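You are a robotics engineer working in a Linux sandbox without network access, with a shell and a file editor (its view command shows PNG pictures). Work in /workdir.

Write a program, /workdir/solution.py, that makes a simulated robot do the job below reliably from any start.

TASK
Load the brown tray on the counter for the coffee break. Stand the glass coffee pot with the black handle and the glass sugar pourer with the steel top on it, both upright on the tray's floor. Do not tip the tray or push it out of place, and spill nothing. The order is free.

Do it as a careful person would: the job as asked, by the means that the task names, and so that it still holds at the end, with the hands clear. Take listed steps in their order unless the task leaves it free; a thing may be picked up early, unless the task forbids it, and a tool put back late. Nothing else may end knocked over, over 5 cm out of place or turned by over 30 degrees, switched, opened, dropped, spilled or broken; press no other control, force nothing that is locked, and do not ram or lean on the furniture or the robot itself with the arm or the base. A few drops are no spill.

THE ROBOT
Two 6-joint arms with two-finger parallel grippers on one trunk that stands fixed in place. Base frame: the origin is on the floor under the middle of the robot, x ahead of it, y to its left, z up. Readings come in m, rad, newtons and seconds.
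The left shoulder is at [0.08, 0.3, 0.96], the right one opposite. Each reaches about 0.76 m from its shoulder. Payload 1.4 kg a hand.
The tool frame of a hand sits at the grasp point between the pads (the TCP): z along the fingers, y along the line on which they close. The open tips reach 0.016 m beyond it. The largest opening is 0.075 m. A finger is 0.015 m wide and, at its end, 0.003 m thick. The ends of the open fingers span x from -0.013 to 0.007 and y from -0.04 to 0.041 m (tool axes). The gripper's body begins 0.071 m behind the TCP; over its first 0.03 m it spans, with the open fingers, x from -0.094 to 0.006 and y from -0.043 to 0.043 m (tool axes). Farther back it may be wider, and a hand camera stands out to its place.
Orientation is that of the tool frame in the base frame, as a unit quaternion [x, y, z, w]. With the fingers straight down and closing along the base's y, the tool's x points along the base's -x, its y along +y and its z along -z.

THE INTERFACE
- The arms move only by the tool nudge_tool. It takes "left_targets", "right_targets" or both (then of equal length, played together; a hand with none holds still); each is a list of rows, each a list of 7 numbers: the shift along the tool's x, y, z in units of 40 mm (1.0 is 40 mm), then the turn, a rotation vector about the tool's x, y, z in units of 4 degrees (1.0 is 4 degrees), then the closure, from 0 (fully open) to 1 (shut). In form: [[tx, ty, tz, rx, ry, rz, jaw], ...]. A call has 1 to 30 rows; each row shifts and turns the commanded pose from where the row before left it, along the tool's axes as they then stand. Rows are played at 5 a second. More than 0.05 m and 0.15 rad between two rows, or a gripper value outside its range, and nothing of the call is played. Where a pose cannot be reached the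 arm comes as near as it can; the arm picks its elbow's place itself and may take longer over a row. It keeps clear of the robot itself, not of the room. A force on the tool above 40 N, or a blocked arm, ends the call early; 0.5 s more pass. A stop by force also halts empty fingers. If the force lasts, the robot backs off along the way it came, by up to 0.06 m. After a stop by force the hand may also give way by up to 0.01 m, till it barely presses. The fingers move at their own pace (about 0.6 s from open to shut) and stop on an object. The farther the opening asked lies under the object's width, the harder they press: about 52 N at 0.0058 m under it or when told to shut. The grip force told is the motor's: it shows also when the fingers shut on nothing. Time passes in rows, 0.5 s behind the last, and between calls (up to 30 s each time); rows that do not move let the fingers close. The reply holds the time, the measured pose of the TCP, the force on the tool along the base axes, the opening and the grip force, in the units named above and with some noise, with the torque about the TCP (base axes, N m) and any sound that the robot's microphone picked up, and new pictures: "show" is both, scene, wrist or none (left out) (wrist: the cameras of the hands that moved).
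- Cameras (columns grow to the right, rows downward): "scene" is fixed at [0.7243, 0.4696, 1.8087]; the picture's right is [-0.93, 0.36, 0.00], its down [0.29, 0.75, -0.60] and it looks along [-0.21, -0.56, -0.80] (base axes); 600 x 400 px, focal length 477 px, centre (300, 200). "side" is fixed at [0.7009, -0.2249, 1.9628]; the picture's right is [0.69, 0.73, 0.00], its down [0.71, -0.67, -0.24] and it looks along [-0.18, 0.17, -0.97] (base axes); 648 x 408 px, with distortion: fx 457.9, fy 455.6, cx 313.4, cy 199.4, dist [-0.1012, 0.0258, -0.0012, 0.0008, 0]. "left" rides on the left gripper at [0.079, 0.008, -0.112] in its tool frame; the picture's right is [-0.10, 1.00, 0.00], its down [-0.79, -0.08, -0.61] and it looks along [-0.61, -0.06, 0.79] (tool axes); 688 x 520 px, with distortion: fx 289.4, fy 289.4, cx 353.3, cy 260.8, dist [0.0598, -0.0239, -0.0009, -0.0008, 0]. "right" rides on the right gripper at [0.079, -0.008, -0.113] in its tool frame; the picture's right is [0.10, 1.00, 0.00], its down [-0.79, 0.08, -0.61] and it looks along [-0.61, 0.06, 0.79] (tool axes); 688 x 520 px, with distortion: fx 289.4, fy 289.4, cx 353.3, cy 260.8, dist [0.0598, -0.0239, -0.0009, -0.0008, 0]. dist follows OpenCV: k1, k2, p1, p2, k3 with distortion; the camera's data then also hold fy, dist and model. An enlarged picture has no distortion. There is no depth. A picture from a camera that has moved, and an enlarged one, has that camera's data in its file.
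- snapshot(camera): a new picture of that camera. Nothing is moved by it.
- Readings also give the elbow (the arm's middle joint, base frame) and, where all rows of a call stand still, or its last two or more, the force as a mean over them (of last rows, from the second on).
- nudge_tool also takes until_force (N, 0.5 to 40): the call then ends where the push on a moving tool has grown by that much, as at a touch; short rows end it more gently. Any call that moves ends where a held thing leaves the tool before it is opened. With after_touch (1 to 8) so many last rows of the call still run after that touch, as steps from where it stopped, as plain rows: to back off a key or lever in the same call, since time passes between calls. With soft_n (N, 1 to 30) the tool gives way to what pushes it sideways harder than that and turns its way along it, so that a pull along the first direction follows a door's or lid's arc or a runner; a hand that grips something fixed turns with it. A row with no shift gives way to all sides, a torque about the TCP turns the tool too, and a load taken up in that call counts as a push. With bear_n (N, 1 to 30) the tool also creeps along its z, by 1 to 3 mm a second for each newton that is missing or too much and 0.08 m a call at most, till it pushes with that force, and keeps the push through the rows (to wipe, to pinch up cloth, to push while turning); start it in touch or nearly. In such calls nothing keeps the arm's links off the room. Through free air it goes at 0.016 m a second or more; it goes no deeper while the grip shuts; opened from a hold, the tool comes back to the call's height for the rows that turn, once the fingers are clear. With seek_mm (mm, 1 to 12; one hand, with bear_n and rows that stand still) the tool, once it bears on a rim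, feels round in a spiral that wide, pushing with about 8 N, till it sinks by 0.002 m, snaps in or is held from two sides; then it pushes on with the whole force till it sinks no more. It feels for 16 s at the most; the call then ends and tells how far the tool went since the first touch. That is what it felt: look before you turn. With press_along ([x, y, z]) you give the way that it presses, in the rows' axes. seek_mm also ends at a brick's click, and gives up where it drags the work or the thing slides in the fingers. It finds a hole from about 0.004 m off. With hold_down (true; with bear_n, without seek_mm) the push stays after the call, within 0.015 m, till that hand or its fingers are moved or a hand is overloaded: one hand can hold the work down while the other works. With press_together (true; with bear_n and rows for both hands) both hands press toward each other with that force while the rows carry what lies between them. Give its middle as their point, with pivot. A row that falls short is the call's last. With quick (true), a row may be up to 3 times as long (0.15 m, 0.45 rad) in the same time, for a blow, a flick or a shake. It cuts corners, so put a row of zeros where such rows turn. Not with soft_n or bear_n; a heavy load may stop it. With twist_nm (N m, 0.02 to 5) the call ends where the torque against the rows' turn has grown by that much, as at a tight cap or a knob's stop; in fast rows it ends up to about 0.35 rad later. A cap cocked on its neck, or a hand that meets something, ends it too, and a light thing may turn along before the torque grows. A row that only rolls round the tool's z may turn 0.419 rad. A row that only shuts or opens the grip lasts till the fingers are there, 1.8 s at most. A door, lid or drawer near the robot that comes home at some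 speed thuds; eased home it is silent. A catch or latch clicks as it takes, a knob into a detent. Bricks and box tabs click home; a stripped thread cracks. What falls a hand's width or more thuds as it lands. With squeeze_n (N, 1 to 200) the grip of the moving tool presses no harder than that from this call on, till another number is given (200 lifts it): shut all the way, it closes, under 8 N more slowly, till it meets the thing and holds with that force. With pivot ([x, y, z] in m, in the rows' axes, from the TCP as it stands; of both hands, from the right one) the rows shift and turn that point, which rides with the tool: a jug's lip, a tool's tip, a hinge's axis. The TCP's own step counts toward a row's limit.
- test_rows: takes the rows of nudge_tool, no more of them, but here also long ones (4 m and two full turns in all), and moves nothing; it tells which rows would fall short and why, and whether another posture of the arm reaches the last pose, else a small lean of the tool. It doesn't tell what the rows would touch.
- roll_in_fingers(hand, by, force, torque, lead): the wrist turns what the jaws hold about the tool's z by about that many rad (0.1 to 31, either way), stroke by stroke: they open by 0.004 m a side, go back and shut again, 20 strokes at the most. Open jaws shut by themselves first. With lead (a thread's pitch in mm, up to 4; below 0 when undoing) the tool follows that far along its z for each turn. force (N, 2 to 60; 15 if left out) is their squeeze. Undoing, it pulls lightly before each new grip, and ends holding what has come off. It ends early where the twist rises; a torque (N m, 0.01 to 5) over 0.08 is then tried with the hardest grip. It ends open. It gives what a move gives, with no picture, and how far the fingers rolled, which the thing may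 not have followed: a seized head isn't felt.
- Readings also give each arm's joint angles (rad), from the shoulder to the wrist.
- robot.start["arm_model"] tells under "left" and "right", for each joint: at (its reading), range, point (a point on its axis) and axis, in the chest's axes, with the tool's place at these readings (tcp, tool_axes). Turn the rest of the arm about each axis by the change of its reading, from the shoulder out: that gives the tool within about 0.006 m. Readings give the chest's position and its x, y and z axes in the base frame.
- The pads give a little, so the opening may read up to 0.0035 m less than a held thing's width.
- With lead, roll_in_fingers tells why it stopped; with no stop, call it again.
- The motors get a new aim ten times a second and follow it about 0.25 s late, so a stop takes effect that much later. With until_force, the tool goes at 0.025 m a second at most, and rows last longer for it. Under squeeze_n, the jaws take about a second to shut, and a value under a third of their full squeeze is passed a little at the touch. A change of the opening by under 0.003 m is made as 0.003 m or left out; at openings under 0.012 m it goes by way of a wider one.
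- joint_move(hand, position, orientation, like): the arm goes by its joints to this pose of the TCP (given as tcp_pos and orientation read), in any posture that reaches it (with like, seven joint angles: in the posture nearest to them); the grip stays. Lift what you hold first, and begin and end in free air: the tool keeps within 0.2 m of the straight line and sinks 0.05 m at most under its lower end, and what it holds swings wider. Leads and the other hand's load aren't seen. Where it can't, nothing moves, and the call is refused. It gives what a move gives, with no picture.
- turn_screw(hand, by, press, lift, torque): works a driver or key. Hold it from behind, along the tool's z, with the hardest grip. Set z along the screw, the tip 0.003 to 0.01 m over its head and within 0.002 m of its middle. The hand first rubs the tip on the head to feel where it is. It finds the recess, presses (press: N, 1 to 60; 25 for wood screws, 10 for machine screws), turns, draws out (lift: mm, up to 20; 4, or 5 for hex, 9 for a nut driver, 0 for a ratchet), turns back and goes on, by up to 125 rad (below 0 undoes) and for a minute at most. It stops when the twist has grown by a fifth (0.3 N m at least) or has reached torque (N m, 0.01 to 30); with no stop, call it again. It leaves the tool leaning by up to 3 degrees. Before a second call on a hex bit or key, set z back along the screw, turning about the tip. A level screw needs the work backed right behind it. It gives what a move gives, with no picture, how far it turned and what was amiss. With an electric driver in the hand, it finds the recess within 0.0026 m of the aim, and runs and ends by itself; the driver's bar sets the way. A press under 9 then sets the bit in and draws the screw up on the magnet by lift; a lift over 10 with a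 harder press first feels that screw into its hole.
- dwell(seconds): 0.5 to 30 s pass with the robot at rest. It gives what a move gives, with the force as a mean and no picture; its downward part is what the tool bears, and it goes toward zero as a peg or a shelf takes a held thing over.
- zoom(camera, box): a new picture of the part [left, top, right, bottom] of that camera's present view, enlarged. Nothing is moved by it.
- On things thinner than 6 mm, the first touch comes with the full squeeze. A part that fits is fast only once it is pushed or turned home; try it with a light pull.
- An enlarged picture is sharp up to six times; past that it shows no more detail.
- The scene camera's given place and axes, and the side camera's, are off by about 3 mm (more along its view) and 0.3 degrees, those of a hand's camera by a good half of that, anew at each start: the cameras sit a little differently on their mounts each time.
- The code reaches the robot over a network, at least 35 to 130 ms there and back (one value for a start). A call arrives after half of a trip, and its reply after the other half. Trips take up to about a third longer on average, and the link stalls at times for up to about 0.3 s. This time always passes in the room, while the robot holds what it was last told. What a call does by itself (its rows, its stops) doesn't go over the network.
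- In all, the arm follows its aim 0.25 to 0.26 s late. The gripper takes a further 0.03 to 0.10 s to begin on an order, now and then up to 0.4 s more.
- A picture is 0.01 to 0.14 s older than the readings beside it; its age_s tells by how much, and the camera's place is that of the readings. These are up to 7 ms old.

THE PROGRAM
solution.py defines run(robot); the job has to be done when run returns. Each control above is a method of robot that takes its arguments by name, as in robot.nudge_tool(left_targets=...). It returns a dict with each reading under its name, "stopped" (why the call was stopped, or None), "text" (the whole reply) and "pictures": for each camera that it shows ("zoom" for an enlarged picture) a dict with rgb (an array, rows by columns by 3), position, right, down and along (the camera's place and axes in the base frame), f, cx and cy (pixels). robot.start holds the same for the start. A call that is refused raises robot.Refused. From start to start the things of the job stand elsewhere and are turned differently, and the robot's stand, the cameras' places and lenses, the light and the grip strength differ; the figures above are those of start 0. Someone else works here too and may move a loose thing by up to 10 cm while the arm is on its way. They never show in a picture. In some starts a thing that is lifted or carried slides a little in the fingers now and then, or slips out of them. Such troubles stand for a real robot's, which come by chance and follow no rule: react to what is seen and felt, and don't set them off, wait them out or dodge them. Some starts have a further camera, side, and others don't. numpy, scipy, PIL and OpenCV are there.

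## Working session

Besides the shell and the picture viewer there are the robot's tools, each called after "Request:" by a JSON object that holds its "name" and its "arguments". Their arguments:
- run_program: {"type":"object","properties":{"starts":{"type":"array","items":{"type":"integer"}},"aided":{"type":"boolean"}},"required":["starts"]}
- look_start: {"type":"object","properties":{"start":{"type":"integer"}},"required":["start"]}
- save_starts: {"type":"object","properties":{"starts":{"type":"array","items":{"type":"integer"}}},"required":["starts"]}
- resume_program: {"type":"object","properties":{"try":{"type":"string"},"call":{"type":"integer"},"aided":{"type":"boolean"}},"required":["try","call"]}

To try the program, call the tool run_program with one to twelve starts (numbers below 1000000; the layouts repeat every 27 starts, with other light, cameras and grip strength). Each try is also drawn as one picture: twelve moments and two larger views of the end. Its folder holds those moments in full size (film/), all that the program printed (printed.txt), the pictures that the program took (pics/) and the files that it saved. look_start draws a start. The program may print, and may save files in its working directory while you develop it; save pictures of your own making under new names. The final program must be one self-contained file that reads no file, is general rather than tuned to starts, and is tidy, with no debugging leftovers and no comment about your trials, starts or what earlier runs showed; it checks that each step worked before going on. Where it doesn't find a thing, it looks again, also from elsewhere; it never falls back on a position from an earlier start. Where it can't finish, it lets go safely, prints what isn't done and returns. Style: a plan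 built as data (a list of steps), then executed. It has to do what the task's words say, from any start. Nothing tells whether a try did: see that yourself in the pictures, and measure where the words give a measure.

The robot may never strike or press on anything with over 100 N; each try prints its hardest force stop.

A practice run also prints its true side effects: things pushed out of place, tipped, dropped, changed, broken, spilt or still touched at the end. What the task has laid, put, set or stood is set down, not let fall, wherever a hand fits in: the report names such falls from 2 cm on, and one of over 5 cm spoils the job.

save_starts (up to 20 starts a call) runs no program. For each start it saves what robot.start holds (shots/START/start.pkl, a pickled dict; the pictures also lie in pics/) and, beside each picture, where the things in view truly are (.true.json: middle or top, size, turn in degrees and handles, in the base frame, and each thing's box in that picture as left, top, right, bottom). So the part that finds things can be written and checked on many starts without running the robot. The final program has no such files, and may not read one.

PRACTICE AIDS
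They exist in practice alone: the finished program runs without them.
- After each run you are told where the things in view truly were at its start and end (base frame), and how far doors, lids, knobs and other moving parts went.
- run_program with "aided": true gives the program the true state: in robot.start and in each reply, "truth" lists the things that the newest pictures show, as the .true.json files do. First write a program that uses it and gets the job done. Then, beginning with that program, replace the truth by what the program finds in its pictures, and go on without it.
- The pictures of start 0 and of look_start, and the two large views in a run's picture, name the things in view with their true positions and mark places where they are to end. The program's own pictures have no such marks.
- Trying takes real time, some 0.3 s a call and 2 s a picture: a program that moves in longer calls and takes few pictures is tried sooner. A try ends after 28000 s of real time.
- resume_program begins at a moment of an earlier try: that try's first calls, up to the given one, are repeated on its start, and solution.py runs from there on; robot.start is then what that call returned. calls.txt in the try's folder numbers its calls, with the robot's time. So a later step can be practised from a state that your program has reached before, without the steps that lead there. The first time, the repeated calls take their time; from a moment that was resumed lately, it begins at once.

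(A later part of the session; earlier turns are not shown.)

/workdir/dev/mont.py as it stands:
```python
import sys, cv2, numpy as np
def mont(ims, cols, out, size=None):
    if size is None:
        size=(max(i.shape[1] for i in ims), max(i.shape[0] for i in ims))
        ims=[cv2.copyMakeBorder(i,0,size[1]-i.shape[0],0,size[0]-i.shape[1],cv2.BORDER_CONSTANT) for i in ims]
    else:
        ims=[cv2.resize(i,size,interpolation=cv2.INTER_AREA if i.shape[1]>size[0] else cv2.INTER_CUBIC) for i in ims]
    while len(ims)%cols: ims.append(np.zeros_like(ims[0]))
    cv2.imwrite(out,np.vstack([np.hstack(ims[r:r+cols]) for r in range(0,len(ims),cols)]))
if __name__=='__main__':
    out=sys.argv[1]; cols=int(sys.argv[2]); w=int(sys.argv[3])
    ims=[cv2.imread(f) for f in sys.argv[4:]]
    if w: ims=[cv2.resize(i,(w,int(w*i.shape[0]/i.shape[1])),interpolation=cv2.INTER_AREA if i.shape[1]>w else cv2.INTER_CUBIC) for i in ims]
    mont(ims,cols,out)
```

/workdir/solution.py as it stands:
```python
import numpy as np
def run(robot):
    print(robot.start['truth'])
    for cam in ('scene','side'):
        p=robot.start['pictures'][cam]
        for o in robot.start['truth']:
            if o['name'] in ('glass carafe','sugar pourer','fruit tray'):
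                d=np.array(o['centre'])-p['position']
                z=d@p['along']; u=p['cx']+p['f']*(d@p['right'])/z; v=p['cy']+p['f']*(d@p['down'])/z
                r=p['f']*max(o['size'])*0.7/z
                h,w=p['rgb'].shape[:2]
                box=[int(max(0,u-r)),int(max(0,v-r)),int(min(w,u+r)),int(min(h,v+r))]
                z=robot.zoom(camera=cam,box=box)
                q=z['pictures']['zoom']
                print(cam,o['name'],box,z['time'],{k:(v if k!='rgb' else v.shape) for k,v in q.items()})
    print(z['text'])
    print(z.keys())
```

Request:
{"name": "run_program", "arguments": {"starts": [5,10], "aided": true}}

```text
start 5: the program crashed; ended at 0 s after 1 calls; force stops 0; side effects: none; picture: runs/003_start5/film.png
truly, at the start (base frame, m): glass carafe middle [0.602, 0.14, 0.982], turned 180.0 degrees; fruit tray middle [0.616, -0.094, 0.925], turned -7.0 degrees; sugar pourer middle [0.564, -0.356, 0.977], turned -140.0 degrees; dishwasher start key middle [0.474, -0.156, 0.826], slid to -0.0 (shut 0.0, open 0.002); dishwasher cancel key middle [0.474, -0.086, 0.826], slid to -0.0 (shut 0.0, open 0.002)
truly, at the end (base frame, m): glass carafe middle [0.602, 0.14, 0.982], turned 180.0 degrees; fruit tray middle [0.616, -0.094, 0.925], turned -7.0 degrees; sugar pourer middle [0.564, -0.356, 0.977], turned -140.0 degrees; dishwasher start key middle [0.474, -0.156, 0.826], slid to -0.0 (shut 0.0, open 0.002); dishwasher cancel key middle [0.474, -0.086, 0.826], slid to -0.0 (shut 0.0, open 0.002)
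truly, parts that move: dishwasher start key slides from 0 (shut) to 2 (open) mm: -0 at the start, -0 to -0 on the way, -0 at the end; dishwasher cancel key slides from 0 (shut) to 2 (open) mm: -0 at the start, -0 to -0 on the way, -0 at the end
[{'name': 'glass carafe', 'centre': [0.602, 0.14, 0.982], 'size': [0.177, 0.117, 0.143], 'yaw': 180.0, 'tilt': 0, 'foot_top_z': [0.91, 1.053], 'handles': [[0.526, 0.14, 0.99]]}, {'name': 'fruit tray', 'centre': [0.616, -0.094, 0.925], 'size': [0.22, 0.2, 0.03], 'yaw': -7.0, 'tilt': 0, 'foot_top_z': [0.91, 0.94]}, {'name': 'sugar pourer', 'centre': [0.564, -0.356, 0.977], 'size': [0.068, 0.068, 0.135], 'yaw': -140.0, 'tilt': 0, 'foot_top_z': [0.91, 1.045]}, {'name': 'dishwasher start key', 'centre': [0.474, -0.156, 0.826], 'handles': [[0.472, -0.156, 0.826]], 'moves': 'slides', 'axis': [1.0, 0.0, 0.0], 'now': -0.0, 'shut_open': [0.0, 0.002]}, {'name': 'dishwasher cancel key', 'centre': [0.474, -0.086, 0.826], 'handles': [[0.472, -0.086, 0.826]], 'moves': 'slides', 'axis': [1.0, 0.0, 0.0], 'now': -0.0, 'shut_open': [0.0, 0.002]}]
Traceback (most recent call last):
  File "solution.py", line 15, in run
    print(cam,o['name'],box,z['time'],{k:(v if k!='rgb' else v.shape) for k,v in q.items()})
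                            ~^^^^^^^^
KeyError: 'time'

start 10: the program crashed; ended at 0 s after 1 calls; force stops 0; side effects: none; picture: runs/003_start10/film.png
truly, at the start (base frame, m): glass carafe middle [0.602, 0.19, 0.982], turned 180.0 degrees; fruit tray middle [0.611, -0.092, 0.925], turned 4.0 degrees; sugar pourer middle [0.567, -0.274, 0.977], turned -53.0 degrees; dishwasher cancel key middle [0.474, -0.036, 0.826], slid to -0.0 (shut 0.0, open 0.002)
truly, at the end (base frame, m): glass carafe middle [0.602, 0.19, 0.982], turned 180.0 degrees; fruit tray middle [0.611, -0.092, 0.925], turned 4.0 degrees; sugar pourer middle [0.567, -0.274, 0.977], turned -53.0 degrees; dishwasher cancel key middle [0.474, -0.036, 0.826], slid to -0.0 (shut 0.0, open 0.002)
truly, parts that move: dishwasher cancel key slides from 0 (shut) to 2 (open) mm: -0 at the start, -0 to -0 on the way, -0 at the end
[{'name': 'glass carafe', 'centre': [0.602, 0.19, 0.982], 'size': [0.177, 0.117, 0.143], 'yaw': 180.0, 'tilt': 0, 'foot_top_z': [0.91, 1.053], 'handles': [[0.526, 0.19, 0.99]]}, {'name': 'fruit tray', 'centre': [0.611, -0.092, 0.925], 'size': [0.22, 0.2, 0.03], 'yaw': 4.0, 'tilt': 0, 'foot_top_z': [0.91, 0.94]}, {'name': 'sugar pourer', 'centre': [0.567, -0.274, 0.977], 'size': [0.068, 0.068, 0.135], 'yaw': -53.0, 'tilt': 0, 'foot_top_z': [0.91, 1.045]}, {'name': 'dishwasher cancel key', 'centre': [0.474, -0.036, 0.826], 'handles': [[0.472, -0.036, 0.826]], 'moves': 'slides', 'axis': [1.0, 0.0, 0.0], 'now': -0.0, 'shut_open': [0.0, 0.002]}]
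Traceback (most recent call last):
  File "solution.py", line 15, in run
    print(cam,o['name'],box,z['time'],{k:(v if k!='rgb' else v.shape) for k,v in q.items()})
                            ~^^^^^^^^
KeyError: 'time'
```

```bash
cd /workdir; sed -i "s/box,z\['time'\],/box,/; /print(robot.start\['truth'\])/d" solution.py; cat solution.py | head -3
```

```text
import numpy as np
def run(robot):
    for cam in ('scene','side'):
```

Request:
{"name": "run_program", "arguments": {"starts": [5,10], "aided": true}}

```text
start 5: the program ran to its end; ended at 1 s after 6 calls; force stops 0; side effects: none; picture: runs/004_start5/film.png
truly, at the start (base frame, m): glass carafe middle [0.602, 0.14, 0.982], turned 180.0 degrees; fruit tray middle [0.616, -0.094, 0.925], turned -7.0 degrees; sugar pourer middle [0.564, -0.356, 0.977], turned -140.0 degrees; dishwasher start key middle [0.474, -0.156, 0.826], slid to -0.0 (shut 0.0, open 0.002); dishwasher cancel key middle [0.474, -0.086, 0.826], slid to -0.0 (shut 0.0, open 0.002)
truly, at the end (base frame, m): glass carafe middle [0.602, 0.14, 0.982], turned 180.0 degrees; fruit tray middle [0.616, -0.094, 0.925], turned -7.0 degrees; sugar pourer middle [0.564, -0.356, 0.977], turned -140.0 degrees; dishwasher start key middle [0.474, -0.156, 0.826], slid to -0.0 (shut 0.0, open 0.002); dishwasher cancel key middle [0.474, -0.086, 0.826], slid to -0.0 (shut 0.0, open 0.002)
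truly, parts that move: dishwasher start key slides from 0 (shut) to 2 (open) mm: -0 at the start, -0 to -0 on the way, -0 at the end; dishwasher cancel key slides from 0 (shut) to 2 (open) mm: -0 at the start, -0 to -0 on the way, -0 at the end
scene glass carafe [156, 259, 328, 400] {'position': array([0.481 , 0.6338, 1.6157]), 'right': array([-0.997 , -0.0772,  0.    ]), 'down': array([-0.0461,  0.5947, -0.8026]), 'along': array([ 0.062 , -0.8002, -0.5965]), 'f': 1536.5, 'cx': 464.5, 'cy': -167.4, 'age_s': 0.066, 'rgb': (400, 600, 3)}
scene fruit tray [174, 179, 340, 345] {'position': array([0.481 , 0.6338, 1.6157]), 'right': array([-0.997 , -0.0772,  0.    ]), 'down': array([-0.0461,  0.5947, -0.8026]), 'along': array([ 0.062 , -0.8002, -0.5965]), 'f': 1305.1, 'cx': 403.6, 'cy': 50.6, 'age_s': 0.089, 'rgb': (400, 600, 3)}
scene sugar pourer [253, 119, 340, 206] {'position': array([0.481 , 0.6338, 1.6157]), 'right': array([-0.997 , -0.0772,  0.    ]), 'down': array([-0.0461,  0.5947, -0.8026]), 'along': array([ 0.062 , -0.8002, -0.5965]), 'f': 2490.3, 'cx': 316.1, 'cy': 372.4, 'age_s': 0.113, 'rgb': (400, 600, 3)}
side glass carafe [374, 175, 507, 308] {'position': array([ 0.7847, -0.1691,  1.905 ]), 'right': array([0.3081, 0.9514, 0.    ]), 'down': array([ 0.8883, -0.2877, -0.3579]), 'along': array([-0.3405,  0.1103, -0.9338]), 'f': 1552.7, 'cx': -64.8, 'cy': 74.6, 'age_s': 0.063, 'rgb': (411, 648, 3)}
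side fruit tray [242, 212, 404, 374] {'position': array([ 0.7847, -0.1691,  1.905 ]), 'right': array([0.3081, 0.9514, 0.    ]), 'down': array([ 0.8883, -0.2877, -0.3579]), 'along': array([-0.3405,  0.1103, -0.9338]), 'f': 1276.1, 'cx': 299.8, 'cy': -31.5, 'age_s': 0.087, 'rgb': (411, 648, 3)}
side sugar pourer [123, 252, 228, 358] {'position': array([ 0.7847, -0.1691,  1.905 ]), 'right': array([0.3081, 0.9514, 0.    ]), 'down': array([ 0.8883, -0.2877, -0.3579]), 'along': array([-0.3405,  0.1103, -0.9338]), 'f': 1914.6, 'cx': 846.6, 'cy': -197.7, 'age_s': 0.11, 'rgb': (411, 648, 3)}
3.72 times; it has an f, cx and cy of its own
dict_keys(['stopped', 'text', '3.72 times; it has an f, cx and cy of its own', 'truth', 'pictures'])

start 10: the program ran to its end; ended at 1 s after 6 calls; force stops 0; side effects: none; picture: runs/004_start10/film.png
truly, at the start (base frame, m): glass carafe middle [0.602, 0.19, 0.982], turned 180.0 degrees; fruit tray middle [0.611, -0.092, 0.925], turned 4.0 degrees; sugar pourer middle [0.567, -0.274, 0.977], turned -53.0 degrees; dishwasher cancel key middle [0.474, -0.036, 0.826], slid to -0.0 (shut 0.0, open 0.002)
truly, at the end (base frame, m): glass carafe middle [0.602, 0.19, 0.982], turned 180.0 degrees; fruit tray middle [0.611, -0.092, 0.925], turned 4.0 degrees; sugar pourer middle [0.567, -0.274, 0.977], turned -53.0 degrees; dishwasher cancel key middle [0.474, -0.036, 0.826], slid to -0.0 (shut 0.0, open 0.002)
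truly, parts that move: dishwasher cancel key slides from 0 (shut) to 2 (open) mm: -0 at the start, -0 to -0 on the way, -0 at the end; dishwasher start key slides from 0 (shut) to 2 (open) mm: -0 at the start, -0 to -0 on the way, -0 at the end
scene glass carafe [334, 95, 448, 209] {'position': array([ 0.6057, -0.5389,  1.7572]), 'right': array([0.9611, 0.2763, 0.    ]), 'down': array([ 0.2221, -0.7727, -0.5946]), 'along': array([-0.1643,  0.5715, -0.804 ]), 'f': 1686.4, 'cx': -19.3, 'cy': 368.4, 'age_s': 0.03, 'rgb': (400, 600, 3)}
scene fruit tray [286, 198, 447, 358] {'position': array([ 0.6057, -0.5389,  1.7572]), 'right': array([0.9611, 0.2763, 0.    ]), 'down': array([ 0.2221, -0.7727, -0.5946]), 'along': array([-0.1643,  0.5715, -0.804 ]), 'f': 1201.5, 'cx': 133.8, 'cy': 5.0, 'age_s': 0.033, 'rgb': (400, 600, 3)}
scene sugar pourer [264, 295, 379, 400] {'position': array([ 0.6057, -0.5389,  1.7572]), 'right': array([0.9611, 0.2763, 0.    ]), 'down': array([ 0.2221, -0.7727, -0.5946]), 'along': array([-0.1643,  0.5715, -0.804 ]), 'f': 1830.9, 'cx': 218.1, 'cy': -361.9, 'age_s': 0.024, 'rgb': (400, 600, 3)}
side glass carafe [184, 241, 299, 356] {'position': array([0.4533, 0.1524, 1.927 ]), 'right': array([-0.964 , -0.2658,  0.    ]), 'down': array([-0.2587,  0.9383, -0.2295]), 'along': array([ 0.061 , -0.2213, -0.9733]), 'f': 1467.5, 'cx': 576.4, 'cy': -144.1, 'age_s': 0.023, 'rgb': (411, 648, 3)}
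side fruit tray [214, 119, 340, 246] {'position': array([0.4533, 0.1524, 1.927 ]), 'right': array([-0.964 , -0.2658,  0.    ]), 'down': array([-0.2587,  0.9383, -0.2295]), 'along': array([ 0.061 , -0.2213, -0.9733]), 'f': 1363.3, 'cx': 441.3, 'cy': 259.8, 'age_s': 0.027, 'rgb': (411, 648, 3)}
side sugar pourer [275, 71, 354, 150] {'position': array([0.4533, 0.1524, 1.927 ]), 'right': array([-0.964 , -0.2658,  0.    ]), 'down': array([-0.2587,  0.9383, -0.2295]), 'along': array([ 0.061 , -0.2213, -0.9733]), 'f': 2178.2, 'cx': 318.6, 'cy': 663.8, 'age_s': 0.04, 'rgb': (411, 648, 3)}
5.10 times; it has an f, cx and cy of its own
dict_keys(['stopped', 'text', '5.10 times; it has an f, cx and cy of its own', 'truth', 'pictures'])
```

```bash
cd /workdir; ls -R runs/004_start5; cat runs/004_start5/calls.txt; python3 dev/mont.py view/a.png 3 0 runs/004_start{5,10}/pics/*zoom*.png
```

```text
runs/004_start5:
calls.txt
film
film.png
pics
printed.txt
solution.py

runs/004_start5/film:
00_0s.png
01_0s.png
02_0s.png
03_0s.png
04_0s.png
05_0s.png
06_1s.png
07_1s.png
08_1s.png
09_1s.png
10_1s.png
11_1s.png

runs/004_start5/pics:
000_left.json
000_left.png
000_right.json
000_right.png
000_scene.json
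000_scene.png
000_side.json
000_side.png
001_zoom.json
001_zoom.png
002_zoom.json
002_zoom.png
003_zoom.json
003_zoom.png
004_zoom.json
004_zoom.png
005_zoom.json
005_zoom.png
006_zoom.json
006_zoom.png
1 0.1 s zoom
2 0.2 s zoom
3 0.3 s zoom
4 0.4 s zoom
5 0.5 s zoom
6 0.6 s zoom
```

View /workdir/view/a.png

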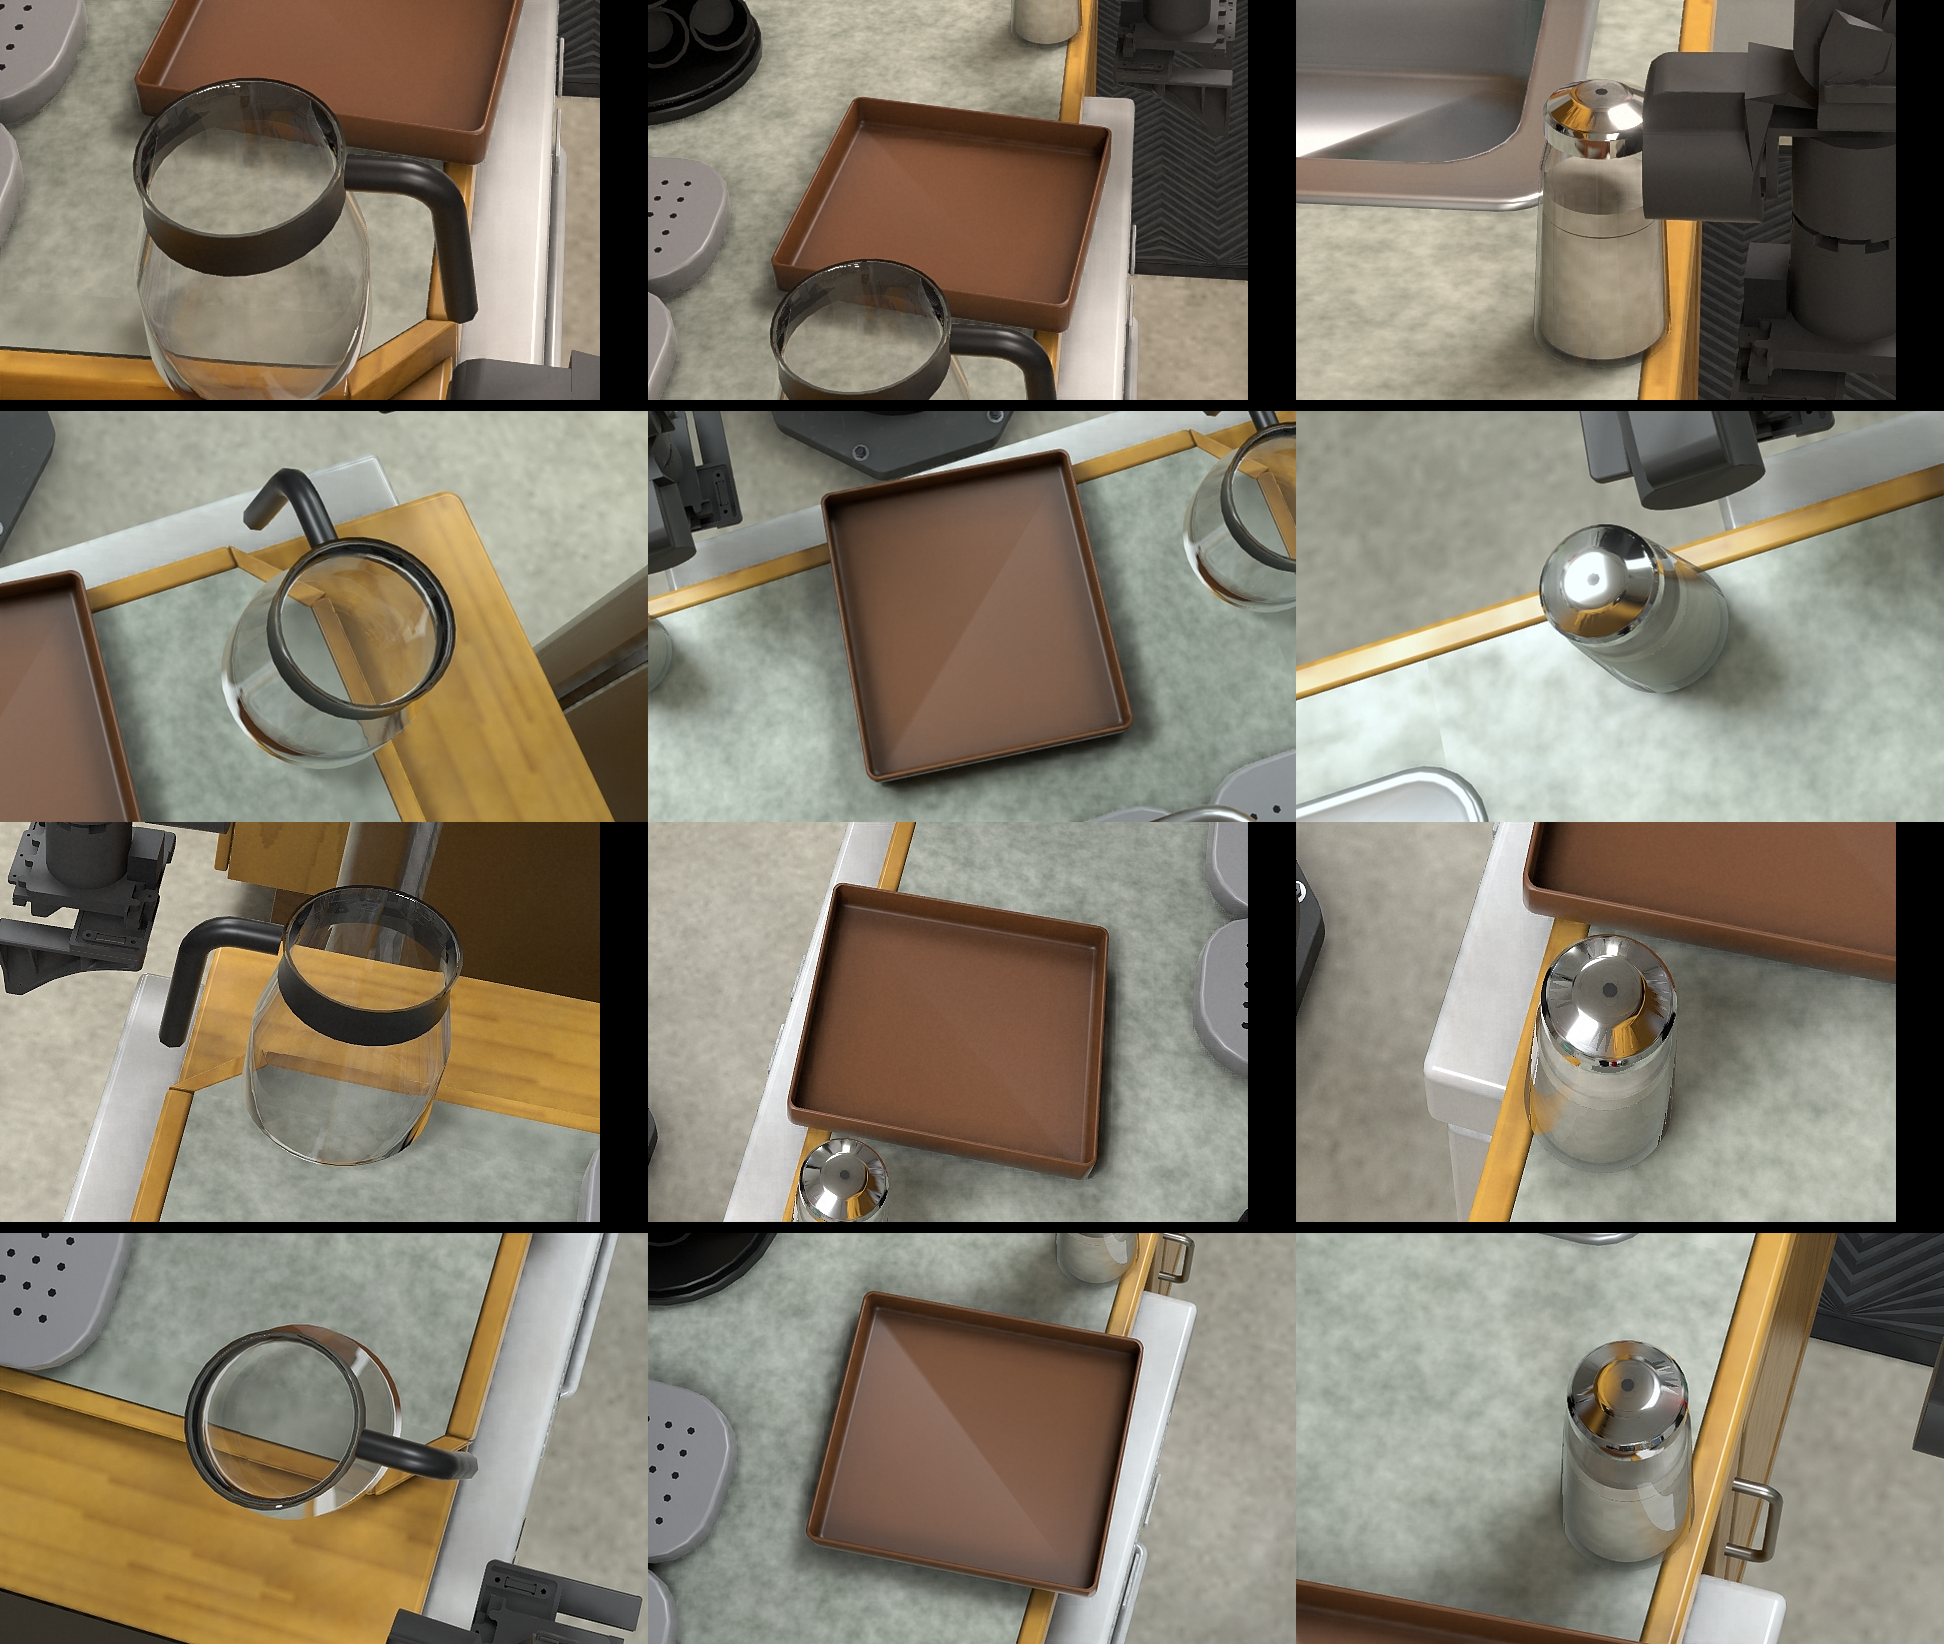

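```bash
cd /workdir; cat > dev/kin.py <<'E'
import numpy as np, pickle
from scipy.spatial.transform import Rotation as Rot
def rv(v): return Rot.from_rotvec(v).as_matrix()
def tool(heading,tilt):
    return rv([0,0,heading])@rv([0,-tilt,0])@np.diag([-1.,1,-1])
class Arm:
    def __init__(s,m,chest):
        k=[i for i,a in enumerate(m['axis']) if np.linalg.norm(a)>.5]
        s.k=k
        s.at=np.array(m['at'])[k]; s.rng=np.array(m['range'])[k]; s.pt=np.array(m['point'])[k]+chest
        s.ax=np.array(m['axis'])[k]; s.ax/=np.linalg.norm(s.ax,axis=1)[:,None]
        s.tcp=np.array(m['tcp'])+chest; s.R=np.array(m['tool_axes']).T
    def fk(s,q):
        R=np.eye(3); t=np.zeros(3); P=[];A=[]
        Rs=rv(s.ax*(q-s.at)[:,None])
        for i in range(6):
            p=R@s.pt[i]+t; P.append(p); A.append(R@s.ax[i])
            R=R@Rs[i]; t=p-R@s.pt[i]
        return R@s.tcp+t,R@s.R,np.array(P),np.array(A)
    def ik(s,p,R,q=None):
        q=s.at.copy() if q is None else q.copy()
        for _ in range(80):
            p0,R0,P,A=s.fk(q)
            e=np.r_[p-p0,.2*Rot.from_matrix(R@R0.T).as_rotvec()]
            if np.linalg.norm(e)<2e-4: break
            J=np.vstack([np.cross(A,p0-P).T,.2*A.T])
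            d=J.T@np.linalg.solve(J@J.T+1e-4*np.eye(6),e)
            q=np.clip(q+d*min(1,.4/np.abs(d).max()),*s.rng.T)
        return q,np.linalg.norm(e)
if __name__=='__main__':
    s=pickle.load(open('shots/0/start.pkl','rb'))
    a=Arm(s['arm_model']['left'],np.array(s['chest position']))
    np.set_printoptions(precision=2,suppress=True)
    for z in (1.0,1.05,1.1,1.2):
      for t in (30,45,55,65,75,85):
        ok=[x for x in np.arange(0.25,0.9,.01) if a.ik(np.array([x,.3,z]),tool(0,np.radians(t)))[1]<1e-3]
        print(z,t,'radius from base axis',round(ok[0]-.06,2),round(ok[-1]-.06,2))
    print(a.ik(np.array([.53,.19,1.01]),tool(0,np.radians(65))))
E
python3 dev/kin.py
```

```text
1.0 30 radius from base axis 0.19 0.54
1.0 45 radius from base axis 0.19 0.61
1.0 55 radius from base axis 0.19 0.66
1.0 65 radius from base axis 0.19 0.7
1.0 75 radius from base axis 0.19 0.73
1.0 85 radius from base axis 0.23 0.76
1.05 30 radius from base axis 0.19 0.5
1.05 45 radius from base axis 0.19 0.58
1.05 55 radius from base axis 0.19 0.63
1.05 65 radius from base axis 0.19 0.68
1.05 75 radius from base axis 0.19 0.72
1.05 85 radius from base axis 0.2 0.74
1.1 30 radius from base axis 0.19 0.46
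1.1 45 radius from base axis 0.19 0.54
1.1 55 radius from base axis 0.19 0.6
1.1 65 radius from base axis 0.19 0.65
1.1 75 radius from base axis 0.19 0.69
1.1 85 radius from base axis 0.19 0.73Traceback (most recent call last):
  File "/workdir/dev/kin.py", line 37, in <module>
    print(z,t,'radius from base axis',round(ok[0]-.06,2),round(ok[-1]-.06,2))
                                            ~~^^^
IndexError: list index out of range
```

```bash
cd /workdir; cat > dev/base.py <<'E'
import numpy as np, pickle
from scipy.spatial.transform import Rotation as Rot
np.set_printoptions(precision=4,suppress=True,linewidth=200)
def rv(v): return Rot.from_rotvec(v).as_matrix()
def logr(R): return Rot.from_matrix(R).as_rotvec()
def tool(heading,tilt):
    return rv([0,0,heading])@rv([0,-tilt,0])@np.diag([-1.,1,-1])
class Hand:
    def __init__(s,robot,side):
        s.robot=robot; s.side=side; s.take(robot.start); s.cp=s.p.copy(); s.cR=s.R.copy(); s.jaw=0
    def take(s,r):
        s.r=r; s.p=np.array(r[s.side+'_tcp_pos']); s.R=Rot.from_quat(r[s.side+'_orientation']).as_matrix()
        s.F=np.array(r[s.side+'_contact_force']); s.w=r[s.side+'_width']
    def rows(s,p,R,step=.03,turn=.12):
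        w=logr(s.cR.T@R); n=int(max(1,np.ceil(np.linalg.norm(p-s.cp)/step),np.ceil(np.linalg.norm(w)/turn)))
        d=(p-s.cp)/n; out=[]
        for i in range(n):
            out.append([*(s.cR.T@d/.04),*(np.degrees(w/n)/4),s.jaw]); s.cR=s.cR@rv(w/n)
        s.cp=np.array(p,float)
        return [[float(x) for x in r] for r in out]
    def send(s,rows,tag='',**kw):
        r=s.robot.nudge_tool(**{s.side+'_targets':rows},**kw); s.take(r)
        print(f"{tag:10s} t={r['time']:.1f} p={s.p} err(mm)={np.round((s.p-s.cp)*1e3,1)} rot={np.round(np.degrees(logr(s.R@s.cR.T)),1)} F={s.F} M={r[s.side+'_moment']} w={s.w} g={r[s.side+'_finger_force']} {r['stopped'] or ''}")
        return r
    def go(s,p,R=None,tag='',step=.03,**kw):
        return s.send(s.rows(np.array(p,float),s.cR if R is None else R,step),tag,**kw)
    def grip(s,jaw,tag='grip',n=1,**kw):
        s.jaw=jaw; return s.send([[0,0,0,0,0,0,jaw]]*n,tag,**kw)
def truth(r,name):
    for o in r.get('truth',[]):
        if o['name']==name: return o
def show(r,name):
    o=truth(r,name)
    print('     TRUE',name,o and (o['centre'],o['yaw'],o['tilt'],o['foot_top_z'],o.get('handles')))
def zoom_at(robot,cam,pt,rad):
    p=robot.start['pictures'][cam]; d=np.array(pt)-p['position']
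    z=d@p['along']; u=p['cx']+p['f']*(d@p['right'])/z; v=p['cy']+p['f']*(d@p['down'])/z
    r=p['f']*rad/z; h,w=p['rgb'].shape[:2]
    return robot.zoom(camera=cam,box=[int(max(0,u-r)),int(max(0,v-r)),int(min(w,u+r)),int(min(h,v+r))])
E
cat dev/base.py - > solution.py <<'E'
def run(robot):
    L=Hand(robot,'left'); Rr=Hand(robot,'right')
    pot=truth(robot.start,'glass carafe'); sug=truth(robot.start,'sugar pourer'); tray=truth(robot.start,'fruit tray')
    T=np.radians(65)
    for h in (L,Rr):
        h.go(h.cp+[-.04,0,.12],tag='up')
        h.go([.38,h.cp[1],1.03],tool(0,T),tag='tilt',show='wrist')
    for i in range(3): L.grip(0,'still')
    hp=np.array(pot['handles'][0]); hp[2]=1.015
    L.go(hp+[-.12,0,0.02],tag='far',show='wrist')
    L.go(hp+[-.06,0,0],tag='pre',show='wrist')
    print(L.r['text'])
    zoom_at(robot,'scene',hp,.13); zoom_at(robot,'side',hp,.13)
    sp=np.array(sug['centre']); sp[2]=1.0
    a=np.arctan2(sp[1]+.3,sp[0]-.06); d=np.array([np.cos(a),np.sin(a),0])
    Rr.go(sp-.14*d+[0,0,.02],tool(a,T),tag='far',show='wrist')
    Rr.go(sp-.08*d,tool(a,T),tag='pre',show='wrist')
    zoom_at(robot,'scene',sp,.13); zoom_at(robot,'side',sp,.13)
E
```

```text
(no output)
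```

Request:
{"name": "run_program", "arguments": {"starts": [10], "aided": true}}

```text
start 10: the program ran to its end; ended at 16 s after 15 calls; force stops 0; side effects: none; picture: runs/005_start10/film.png
truly, at the start (base frame, m): glass carafe middle [0.602, 0.19, 0.982], turned 180.0 degrees; fruit tray middle [0.611, -0.092, 0.925], turned 4.0 degrees; sugar pourer middle [0.567, -0.274, 0.977], turned -53.0 degrees; dishwasher cancel key middle [0.474, -0.036, 0.826], slid to -0.0 (shut 0.0, open 0.002)
truly, at the end (base frame, m): glass carafe middle [0.602, 0.19, 0.982], turned 180.0 degrees; fruit tray middle [0.611, -0.092, 0.925], turned 4.0 degrees; sugar pourer middle [0.567, -0.274, 0.977], turned -53.0 degrees; vanilla coffee pod middle [0.848, -0.226, 1.024], turned -148.0 degrees; morning roast coffee pod middle [0.848, -0.226, 1.147], turned -149.0 degrees; morning roast coffee pod middle [0.848, -0.226, 1.208], turned -148.0 degrees; caramel coffee pod middle [0.894, -0.197, 1.085], turned -148.0 degrees; pod carousel middle [0.915, -0.23, 0.917], turned -148.0 degrees; pod carousel rack middle [0.915, -0.23, 1.084], turned to -0.0 degrees (shut 0.0, open 360.0); morning roast coffee pod middle [0.895, -0.197, 1.147], turned -148.0 degrees
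truly, parts that move: dishwasher cancel key slides from 0 (shut) to 2 (open) mm: -0 at the start, -0 to -0 on the way, -0 at the end; pod carousel rack turns from 0 (shut) to 360 (open) degrees: -0 at the start, -0 to -0 on the way, -0 at the end; dishwasher start key slides from 0 (shut) to 2 (open) mm: -0 at the start, -0 to -0 on the way, -0 at the end
up         t=1.6 p=[0.3556 0.3027 1.0004] err(mm)=[-1.3  0.5 -4.8] rot=[-0.   0.7  0. ] F=[-1.2 -0.2 -2.6] M=[0.03, -0.03, 0.02] w=0.075 g=0.0 
tilt       t=4.2 p=[0.3809 0.302  1.0319] err(mm)=[ 0.9 -0.2  1.9] rot=[-0.   0.2 -0. ] F=[ 3.3 -0.2  2.9] M=[-0.01, 0.13, -0.02] w=0.075 g=0.1 
up         t=5.8 p=[ 0.2641 -0.3026  1.0008] err(mm)=[-1.5 -0.5 -3.5] rot=[ 0.   0.9 -0.1] F=[ 1.4  0.  -3.1] M=[0.01, -0.06, -0.04] w=0.075 g=0.1 
tilt       t=8.4 p=[ 0.3807 -0.3022  1.0309] err(mm)=[ 0.7 -0.1  0.9] rot=[-0.2  0.3 -0.1] F=[2.7 0.6 4.2] M=[0.03, 0.11, -0.03] w=0.075 g=0.1 
still      t=9.2 p=[0.3805 0.3019 1.031 ] err(mm)=[ 0.5 -0.3  1. ] rot=[-0.   0.3 -0. ] F=[ 1.7 -0.4  2.9] M=[-0.01, 0.07, -0.04] w=0.075 g=0.2 
still      t=10.0 p=[0.3805 0.3019 1.031 ] err(mm)=[ 0.5 -0.3  1. ] rot=[-0.   0.3 -0. ] F=[3.  0.1 2. ] M=[-0.02, 0.07, 0.0] w=0.075 g=0.1 
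still      t=10.8 p=[0.3804 0.3019 1.0309] err(mm)=[ 0.4 -0.3  0.9] rot=[-0.   0.3 -0. ] F=[ 1.9 -0.5  1.9] M=[-0.02, 0.05, -0.01] w=0.075 g=0.0 
far        t=12.2 p=[0.4024 0.1915 1.0303] err(mm)=[-3.6  1.5 -4.7] rot=[ 0.7  0.8 -0.2] F=[-2.8  3.9 -3.1] M=[0.02, 0.08, -0.06] w=0.075 g=0.0 
pre        t=13.4 p=[0.4615 0.1902 1.0119] err(mm)=[-4.5  0.2 -3.1] rot=[0.3 0.6 0.2] F=[-4.7  1.3 -1.3] M=[0.02, 0.16, 0.06] w=0.075 g=0.1 
time: 13.4
left_tcp_pos: [0.4615, 0.1902, 1.0119]
left_orientation: [0.0, 0.846, 0.003, 0.533]
left_contact_force: [-4.7, 1.3, -1.3]
left_moment: [0.02, 0.16, 0.06]
left_width: 0.075
left_finger_force: 0.1
left_joint angles: [0.389, -0.141, 0.0, 2.21, -0.017, 1.925, 0.173]
left_elbow: [0.044, 0.3071, 1.221]
right_tcp_pos: [0.3806, -0.3021, 1.0305]
right_orientation: [0.0, 0.845, -0.001, 0.535]
right_contact_force: [1.6, 0.4, 1.6]
right_moment: [-0.02, 0.08, -0.02]
right_width: 0.075
right_finger_force: 0.1
right_joint angles: [-0.009, -0.606, 0.0, 2.433, 0.185, 1.564, -0.005]
right_elbow: [-0.0699, -0.299, 1.177]
left joints allow a turn about the tool's z of: [2.269, -1.92]
chest position: [0.0002, -0.0001, 0.9601]
chest axes: [[1.0, 0.0, 0.0], [0.0, 1.0, 0.0], [0.0, 0.0, 1.0]]
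far        t=14.5 p=[ 0.4227 -0.2825  1.014 ] err(mm)=[-4.5 -1.3 -6. ] rot=[-0.1  0.8 -0. ] F=[-3.  -1.  -1.1] M=[-0.03, 0.1, 0.04] w=0.075 g=0.1 
pre        t=15.7 p=[ 0.4823 -0.279   0.9957] err(mm)=[-4.8 -0.9 -4.3] rot=[-0.3  0.7  0. ] F=[-6.8 -1.1 -2.2] M=[0.03, 0.14, 0.07] w=0.075 g=0.0
```

```bash
cd /workdir; ls runs/005_start10/pics/*.png; python3 dev/mont.py view/a.png 4 480 $(ls runs/005_start10/pics/*.png | grep -v /000_)
```

```text
runs/005_start10/pics/000_left.png
runs/005_start10/pics/000_right.png
runs/005_start10/pics/000_scene.png
runs/005_start10/pics/000_side.png
runs/005_start10/pics/002_left.png
runs/005_start10/pics/005_right.png
runs/005_start10/pics/010_left.png
runs/005_start10/pics/011_left.png
runs/005_start10/pics/012_zoom.png
runs/005_start10/pics/013_zoom.png
runs/005_start10/pics/014_right.png
runs/005_start10/pics/015_right.png
runs/005_start10/pics/016_zoom.png
runs/005_start10/pics/018_zoom.png
```

View /workdir/view/a.png

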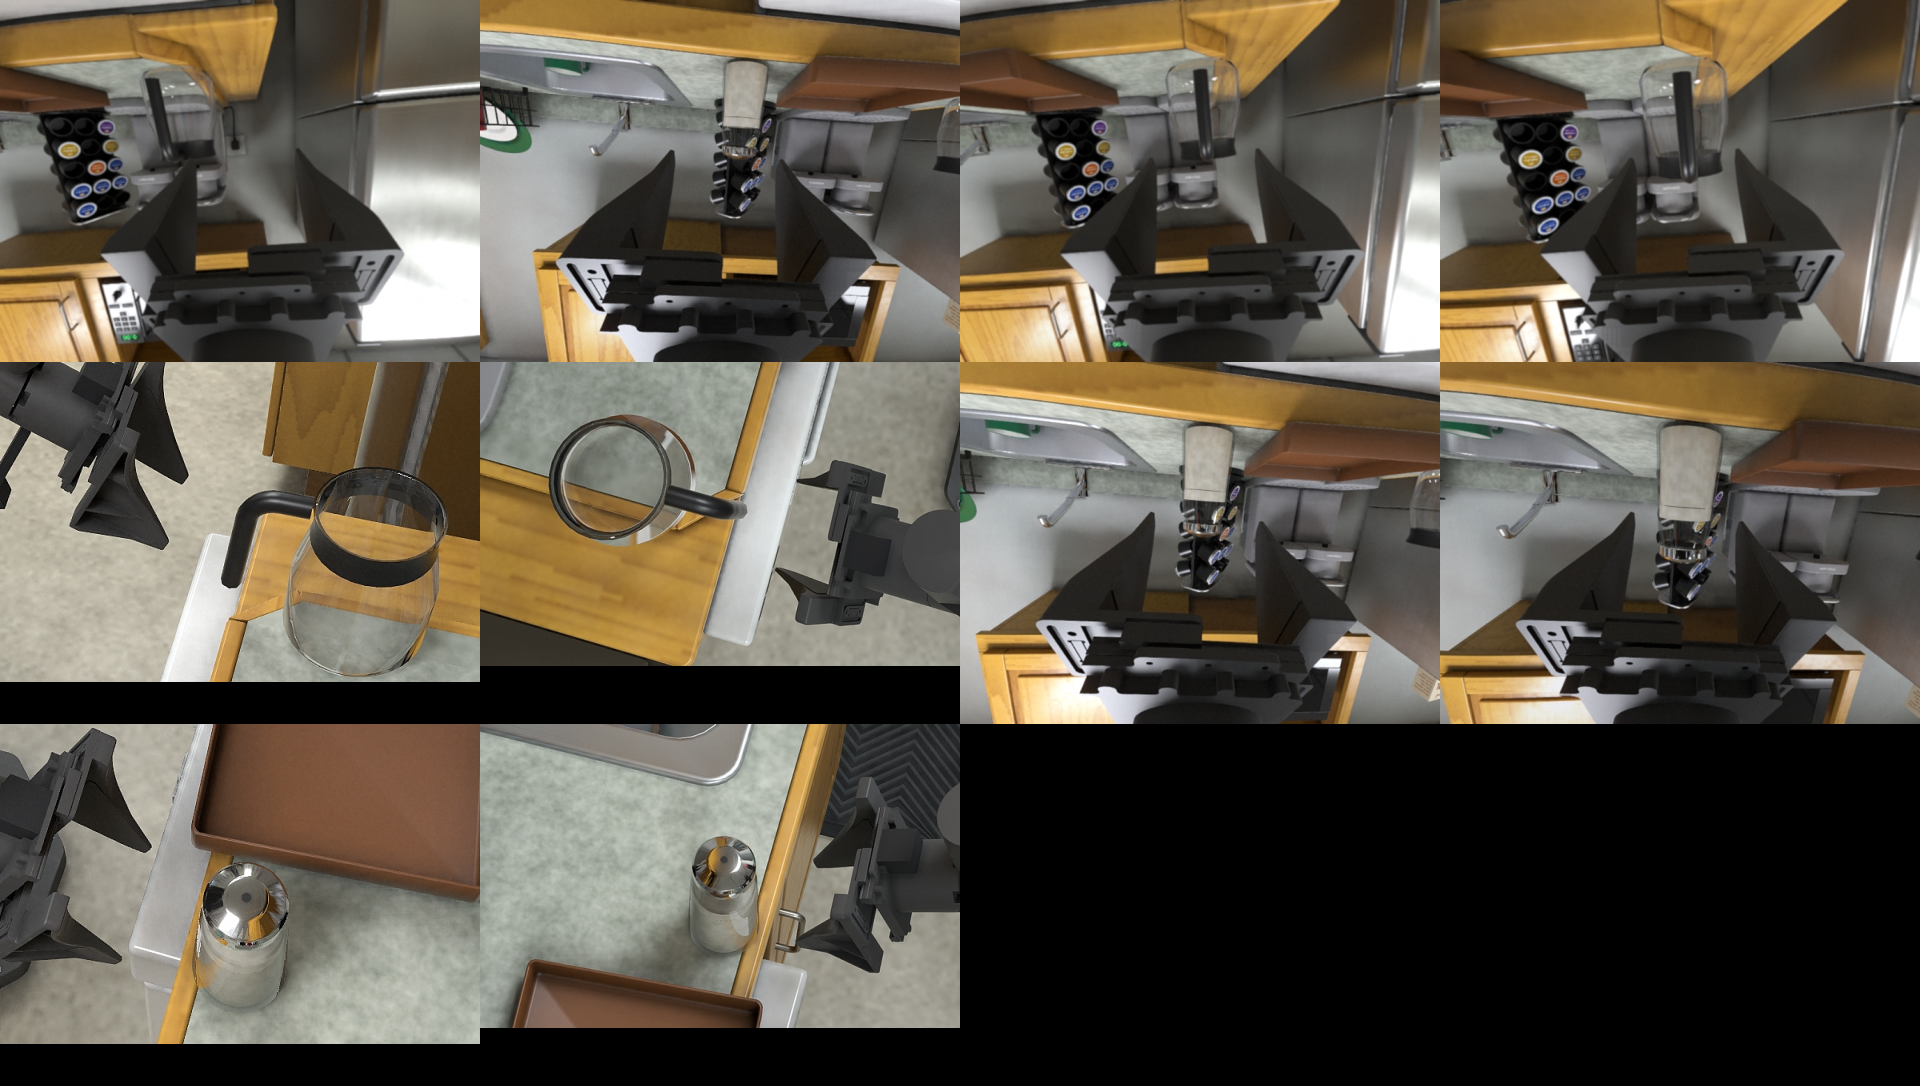

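```bash
cd /workdir; cat dev/base.py - > solution.py <<'E'
def run(robot):
    L=Hand(robot,'left'); Rr=Hand(robot,'right')
    pot=truth(robot.start,'glass carafe'); sug=truth(robot.start,'sugar pourer'); tray=truth(robot.start,'fruit tray')
    T=np.radians(65)
    for h in (L,Rr):
        h.go(h.cp+[-.04,0,.12],tag='up')
        h.go([.38,h.cp[1],1.03],tool(0,T),tag='tilt')
    r=robot.snapshot(camera='scene'); pot=truth(r,'glass carafe')
    hp=np.array(pot['handles'][0]); hp[2]=1.02
    L.go(hp+[-.1,0,0.0],tag='far')
    L.go(hp+[-.05,0,0],tag='pre',show='wrist'); show(L.r,'glass carafe')
    robot.zoom(camera='left',box=[200,50,480,290])
    L.go(hp+[.015,0,0.003],tag='in',show='wrist',step=.015)
    L.grip(1,n=5,show='wrist'); show(L.r,'glass carafe')
    zoom_at(robot,'scene',hp+[.03,0,0],.13)
    L.go(L.cp+[0,0,.06],tag='lift',step=.01,show='wrist'); show(L.r,'glass carafe')
    zoom_at(robot,'scene',hp+[.03,0,0.05],.13)
    L.grip(1,n=15,show='wrist'); show(L.r,'glass carafe')
    L.go(L.cp+[0,0,-.06],tag='down',step=.01,show='wrist'); show(L.r,'glass carafe')
    L.grip(0,n=5,show='wrist'); show(L.r,'glass carafe')
    L.go(L.cp+[-.1,0,0],tag='back')
    r=robot.snapshot(camera='scene'); sug=truth(r,'sugar pourer')
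    sp=np.array(sug['centre']); sp[2]=1.0
    a=np.arctan2(sp[1]+.3,sp[0]-.06); d=np.array([np.cos(a),np.sin(a),0])
    Rr.go(sp-.14*d+[0,0,.02],tool(a,T),tag='far')
    Rr.go(sp-.07*d,tool(a,T),tag='pre',show='wrist')
    robot.zoom(camera='right',box=[220,60,500,310])
    Rr.go(sp+.004*d,tag='in',step=.01,show='wrist'); show(Rr.r,'sugar pourer')
    Rr.grip(1,n=5,show='wrist'); show(Rr.r,'sugar pourer')
    zoom_at(robot,'scene',sp,.13)
    Rr.go(Rr.cp+[0,0,.06],tag='lift',step=.01,show='wrist'); show(Rr.r,'sugar pourer')
    Rr.grip(1,n=15,show='wrist'); show(Rr.r,'sugar pourer')
    Rr.go(Rr.cp+[0,0,-.06],tag='down',step=.01,show='wrist'); show(Rr.r,'sugar pourer')
    Rr.grip(0,n=5,show='wrist'); show(Rr.r,'sugar pourer')
    Rr.go(Rr.cp-.1*d,tag='back')
E
```

```text
(no output)
```

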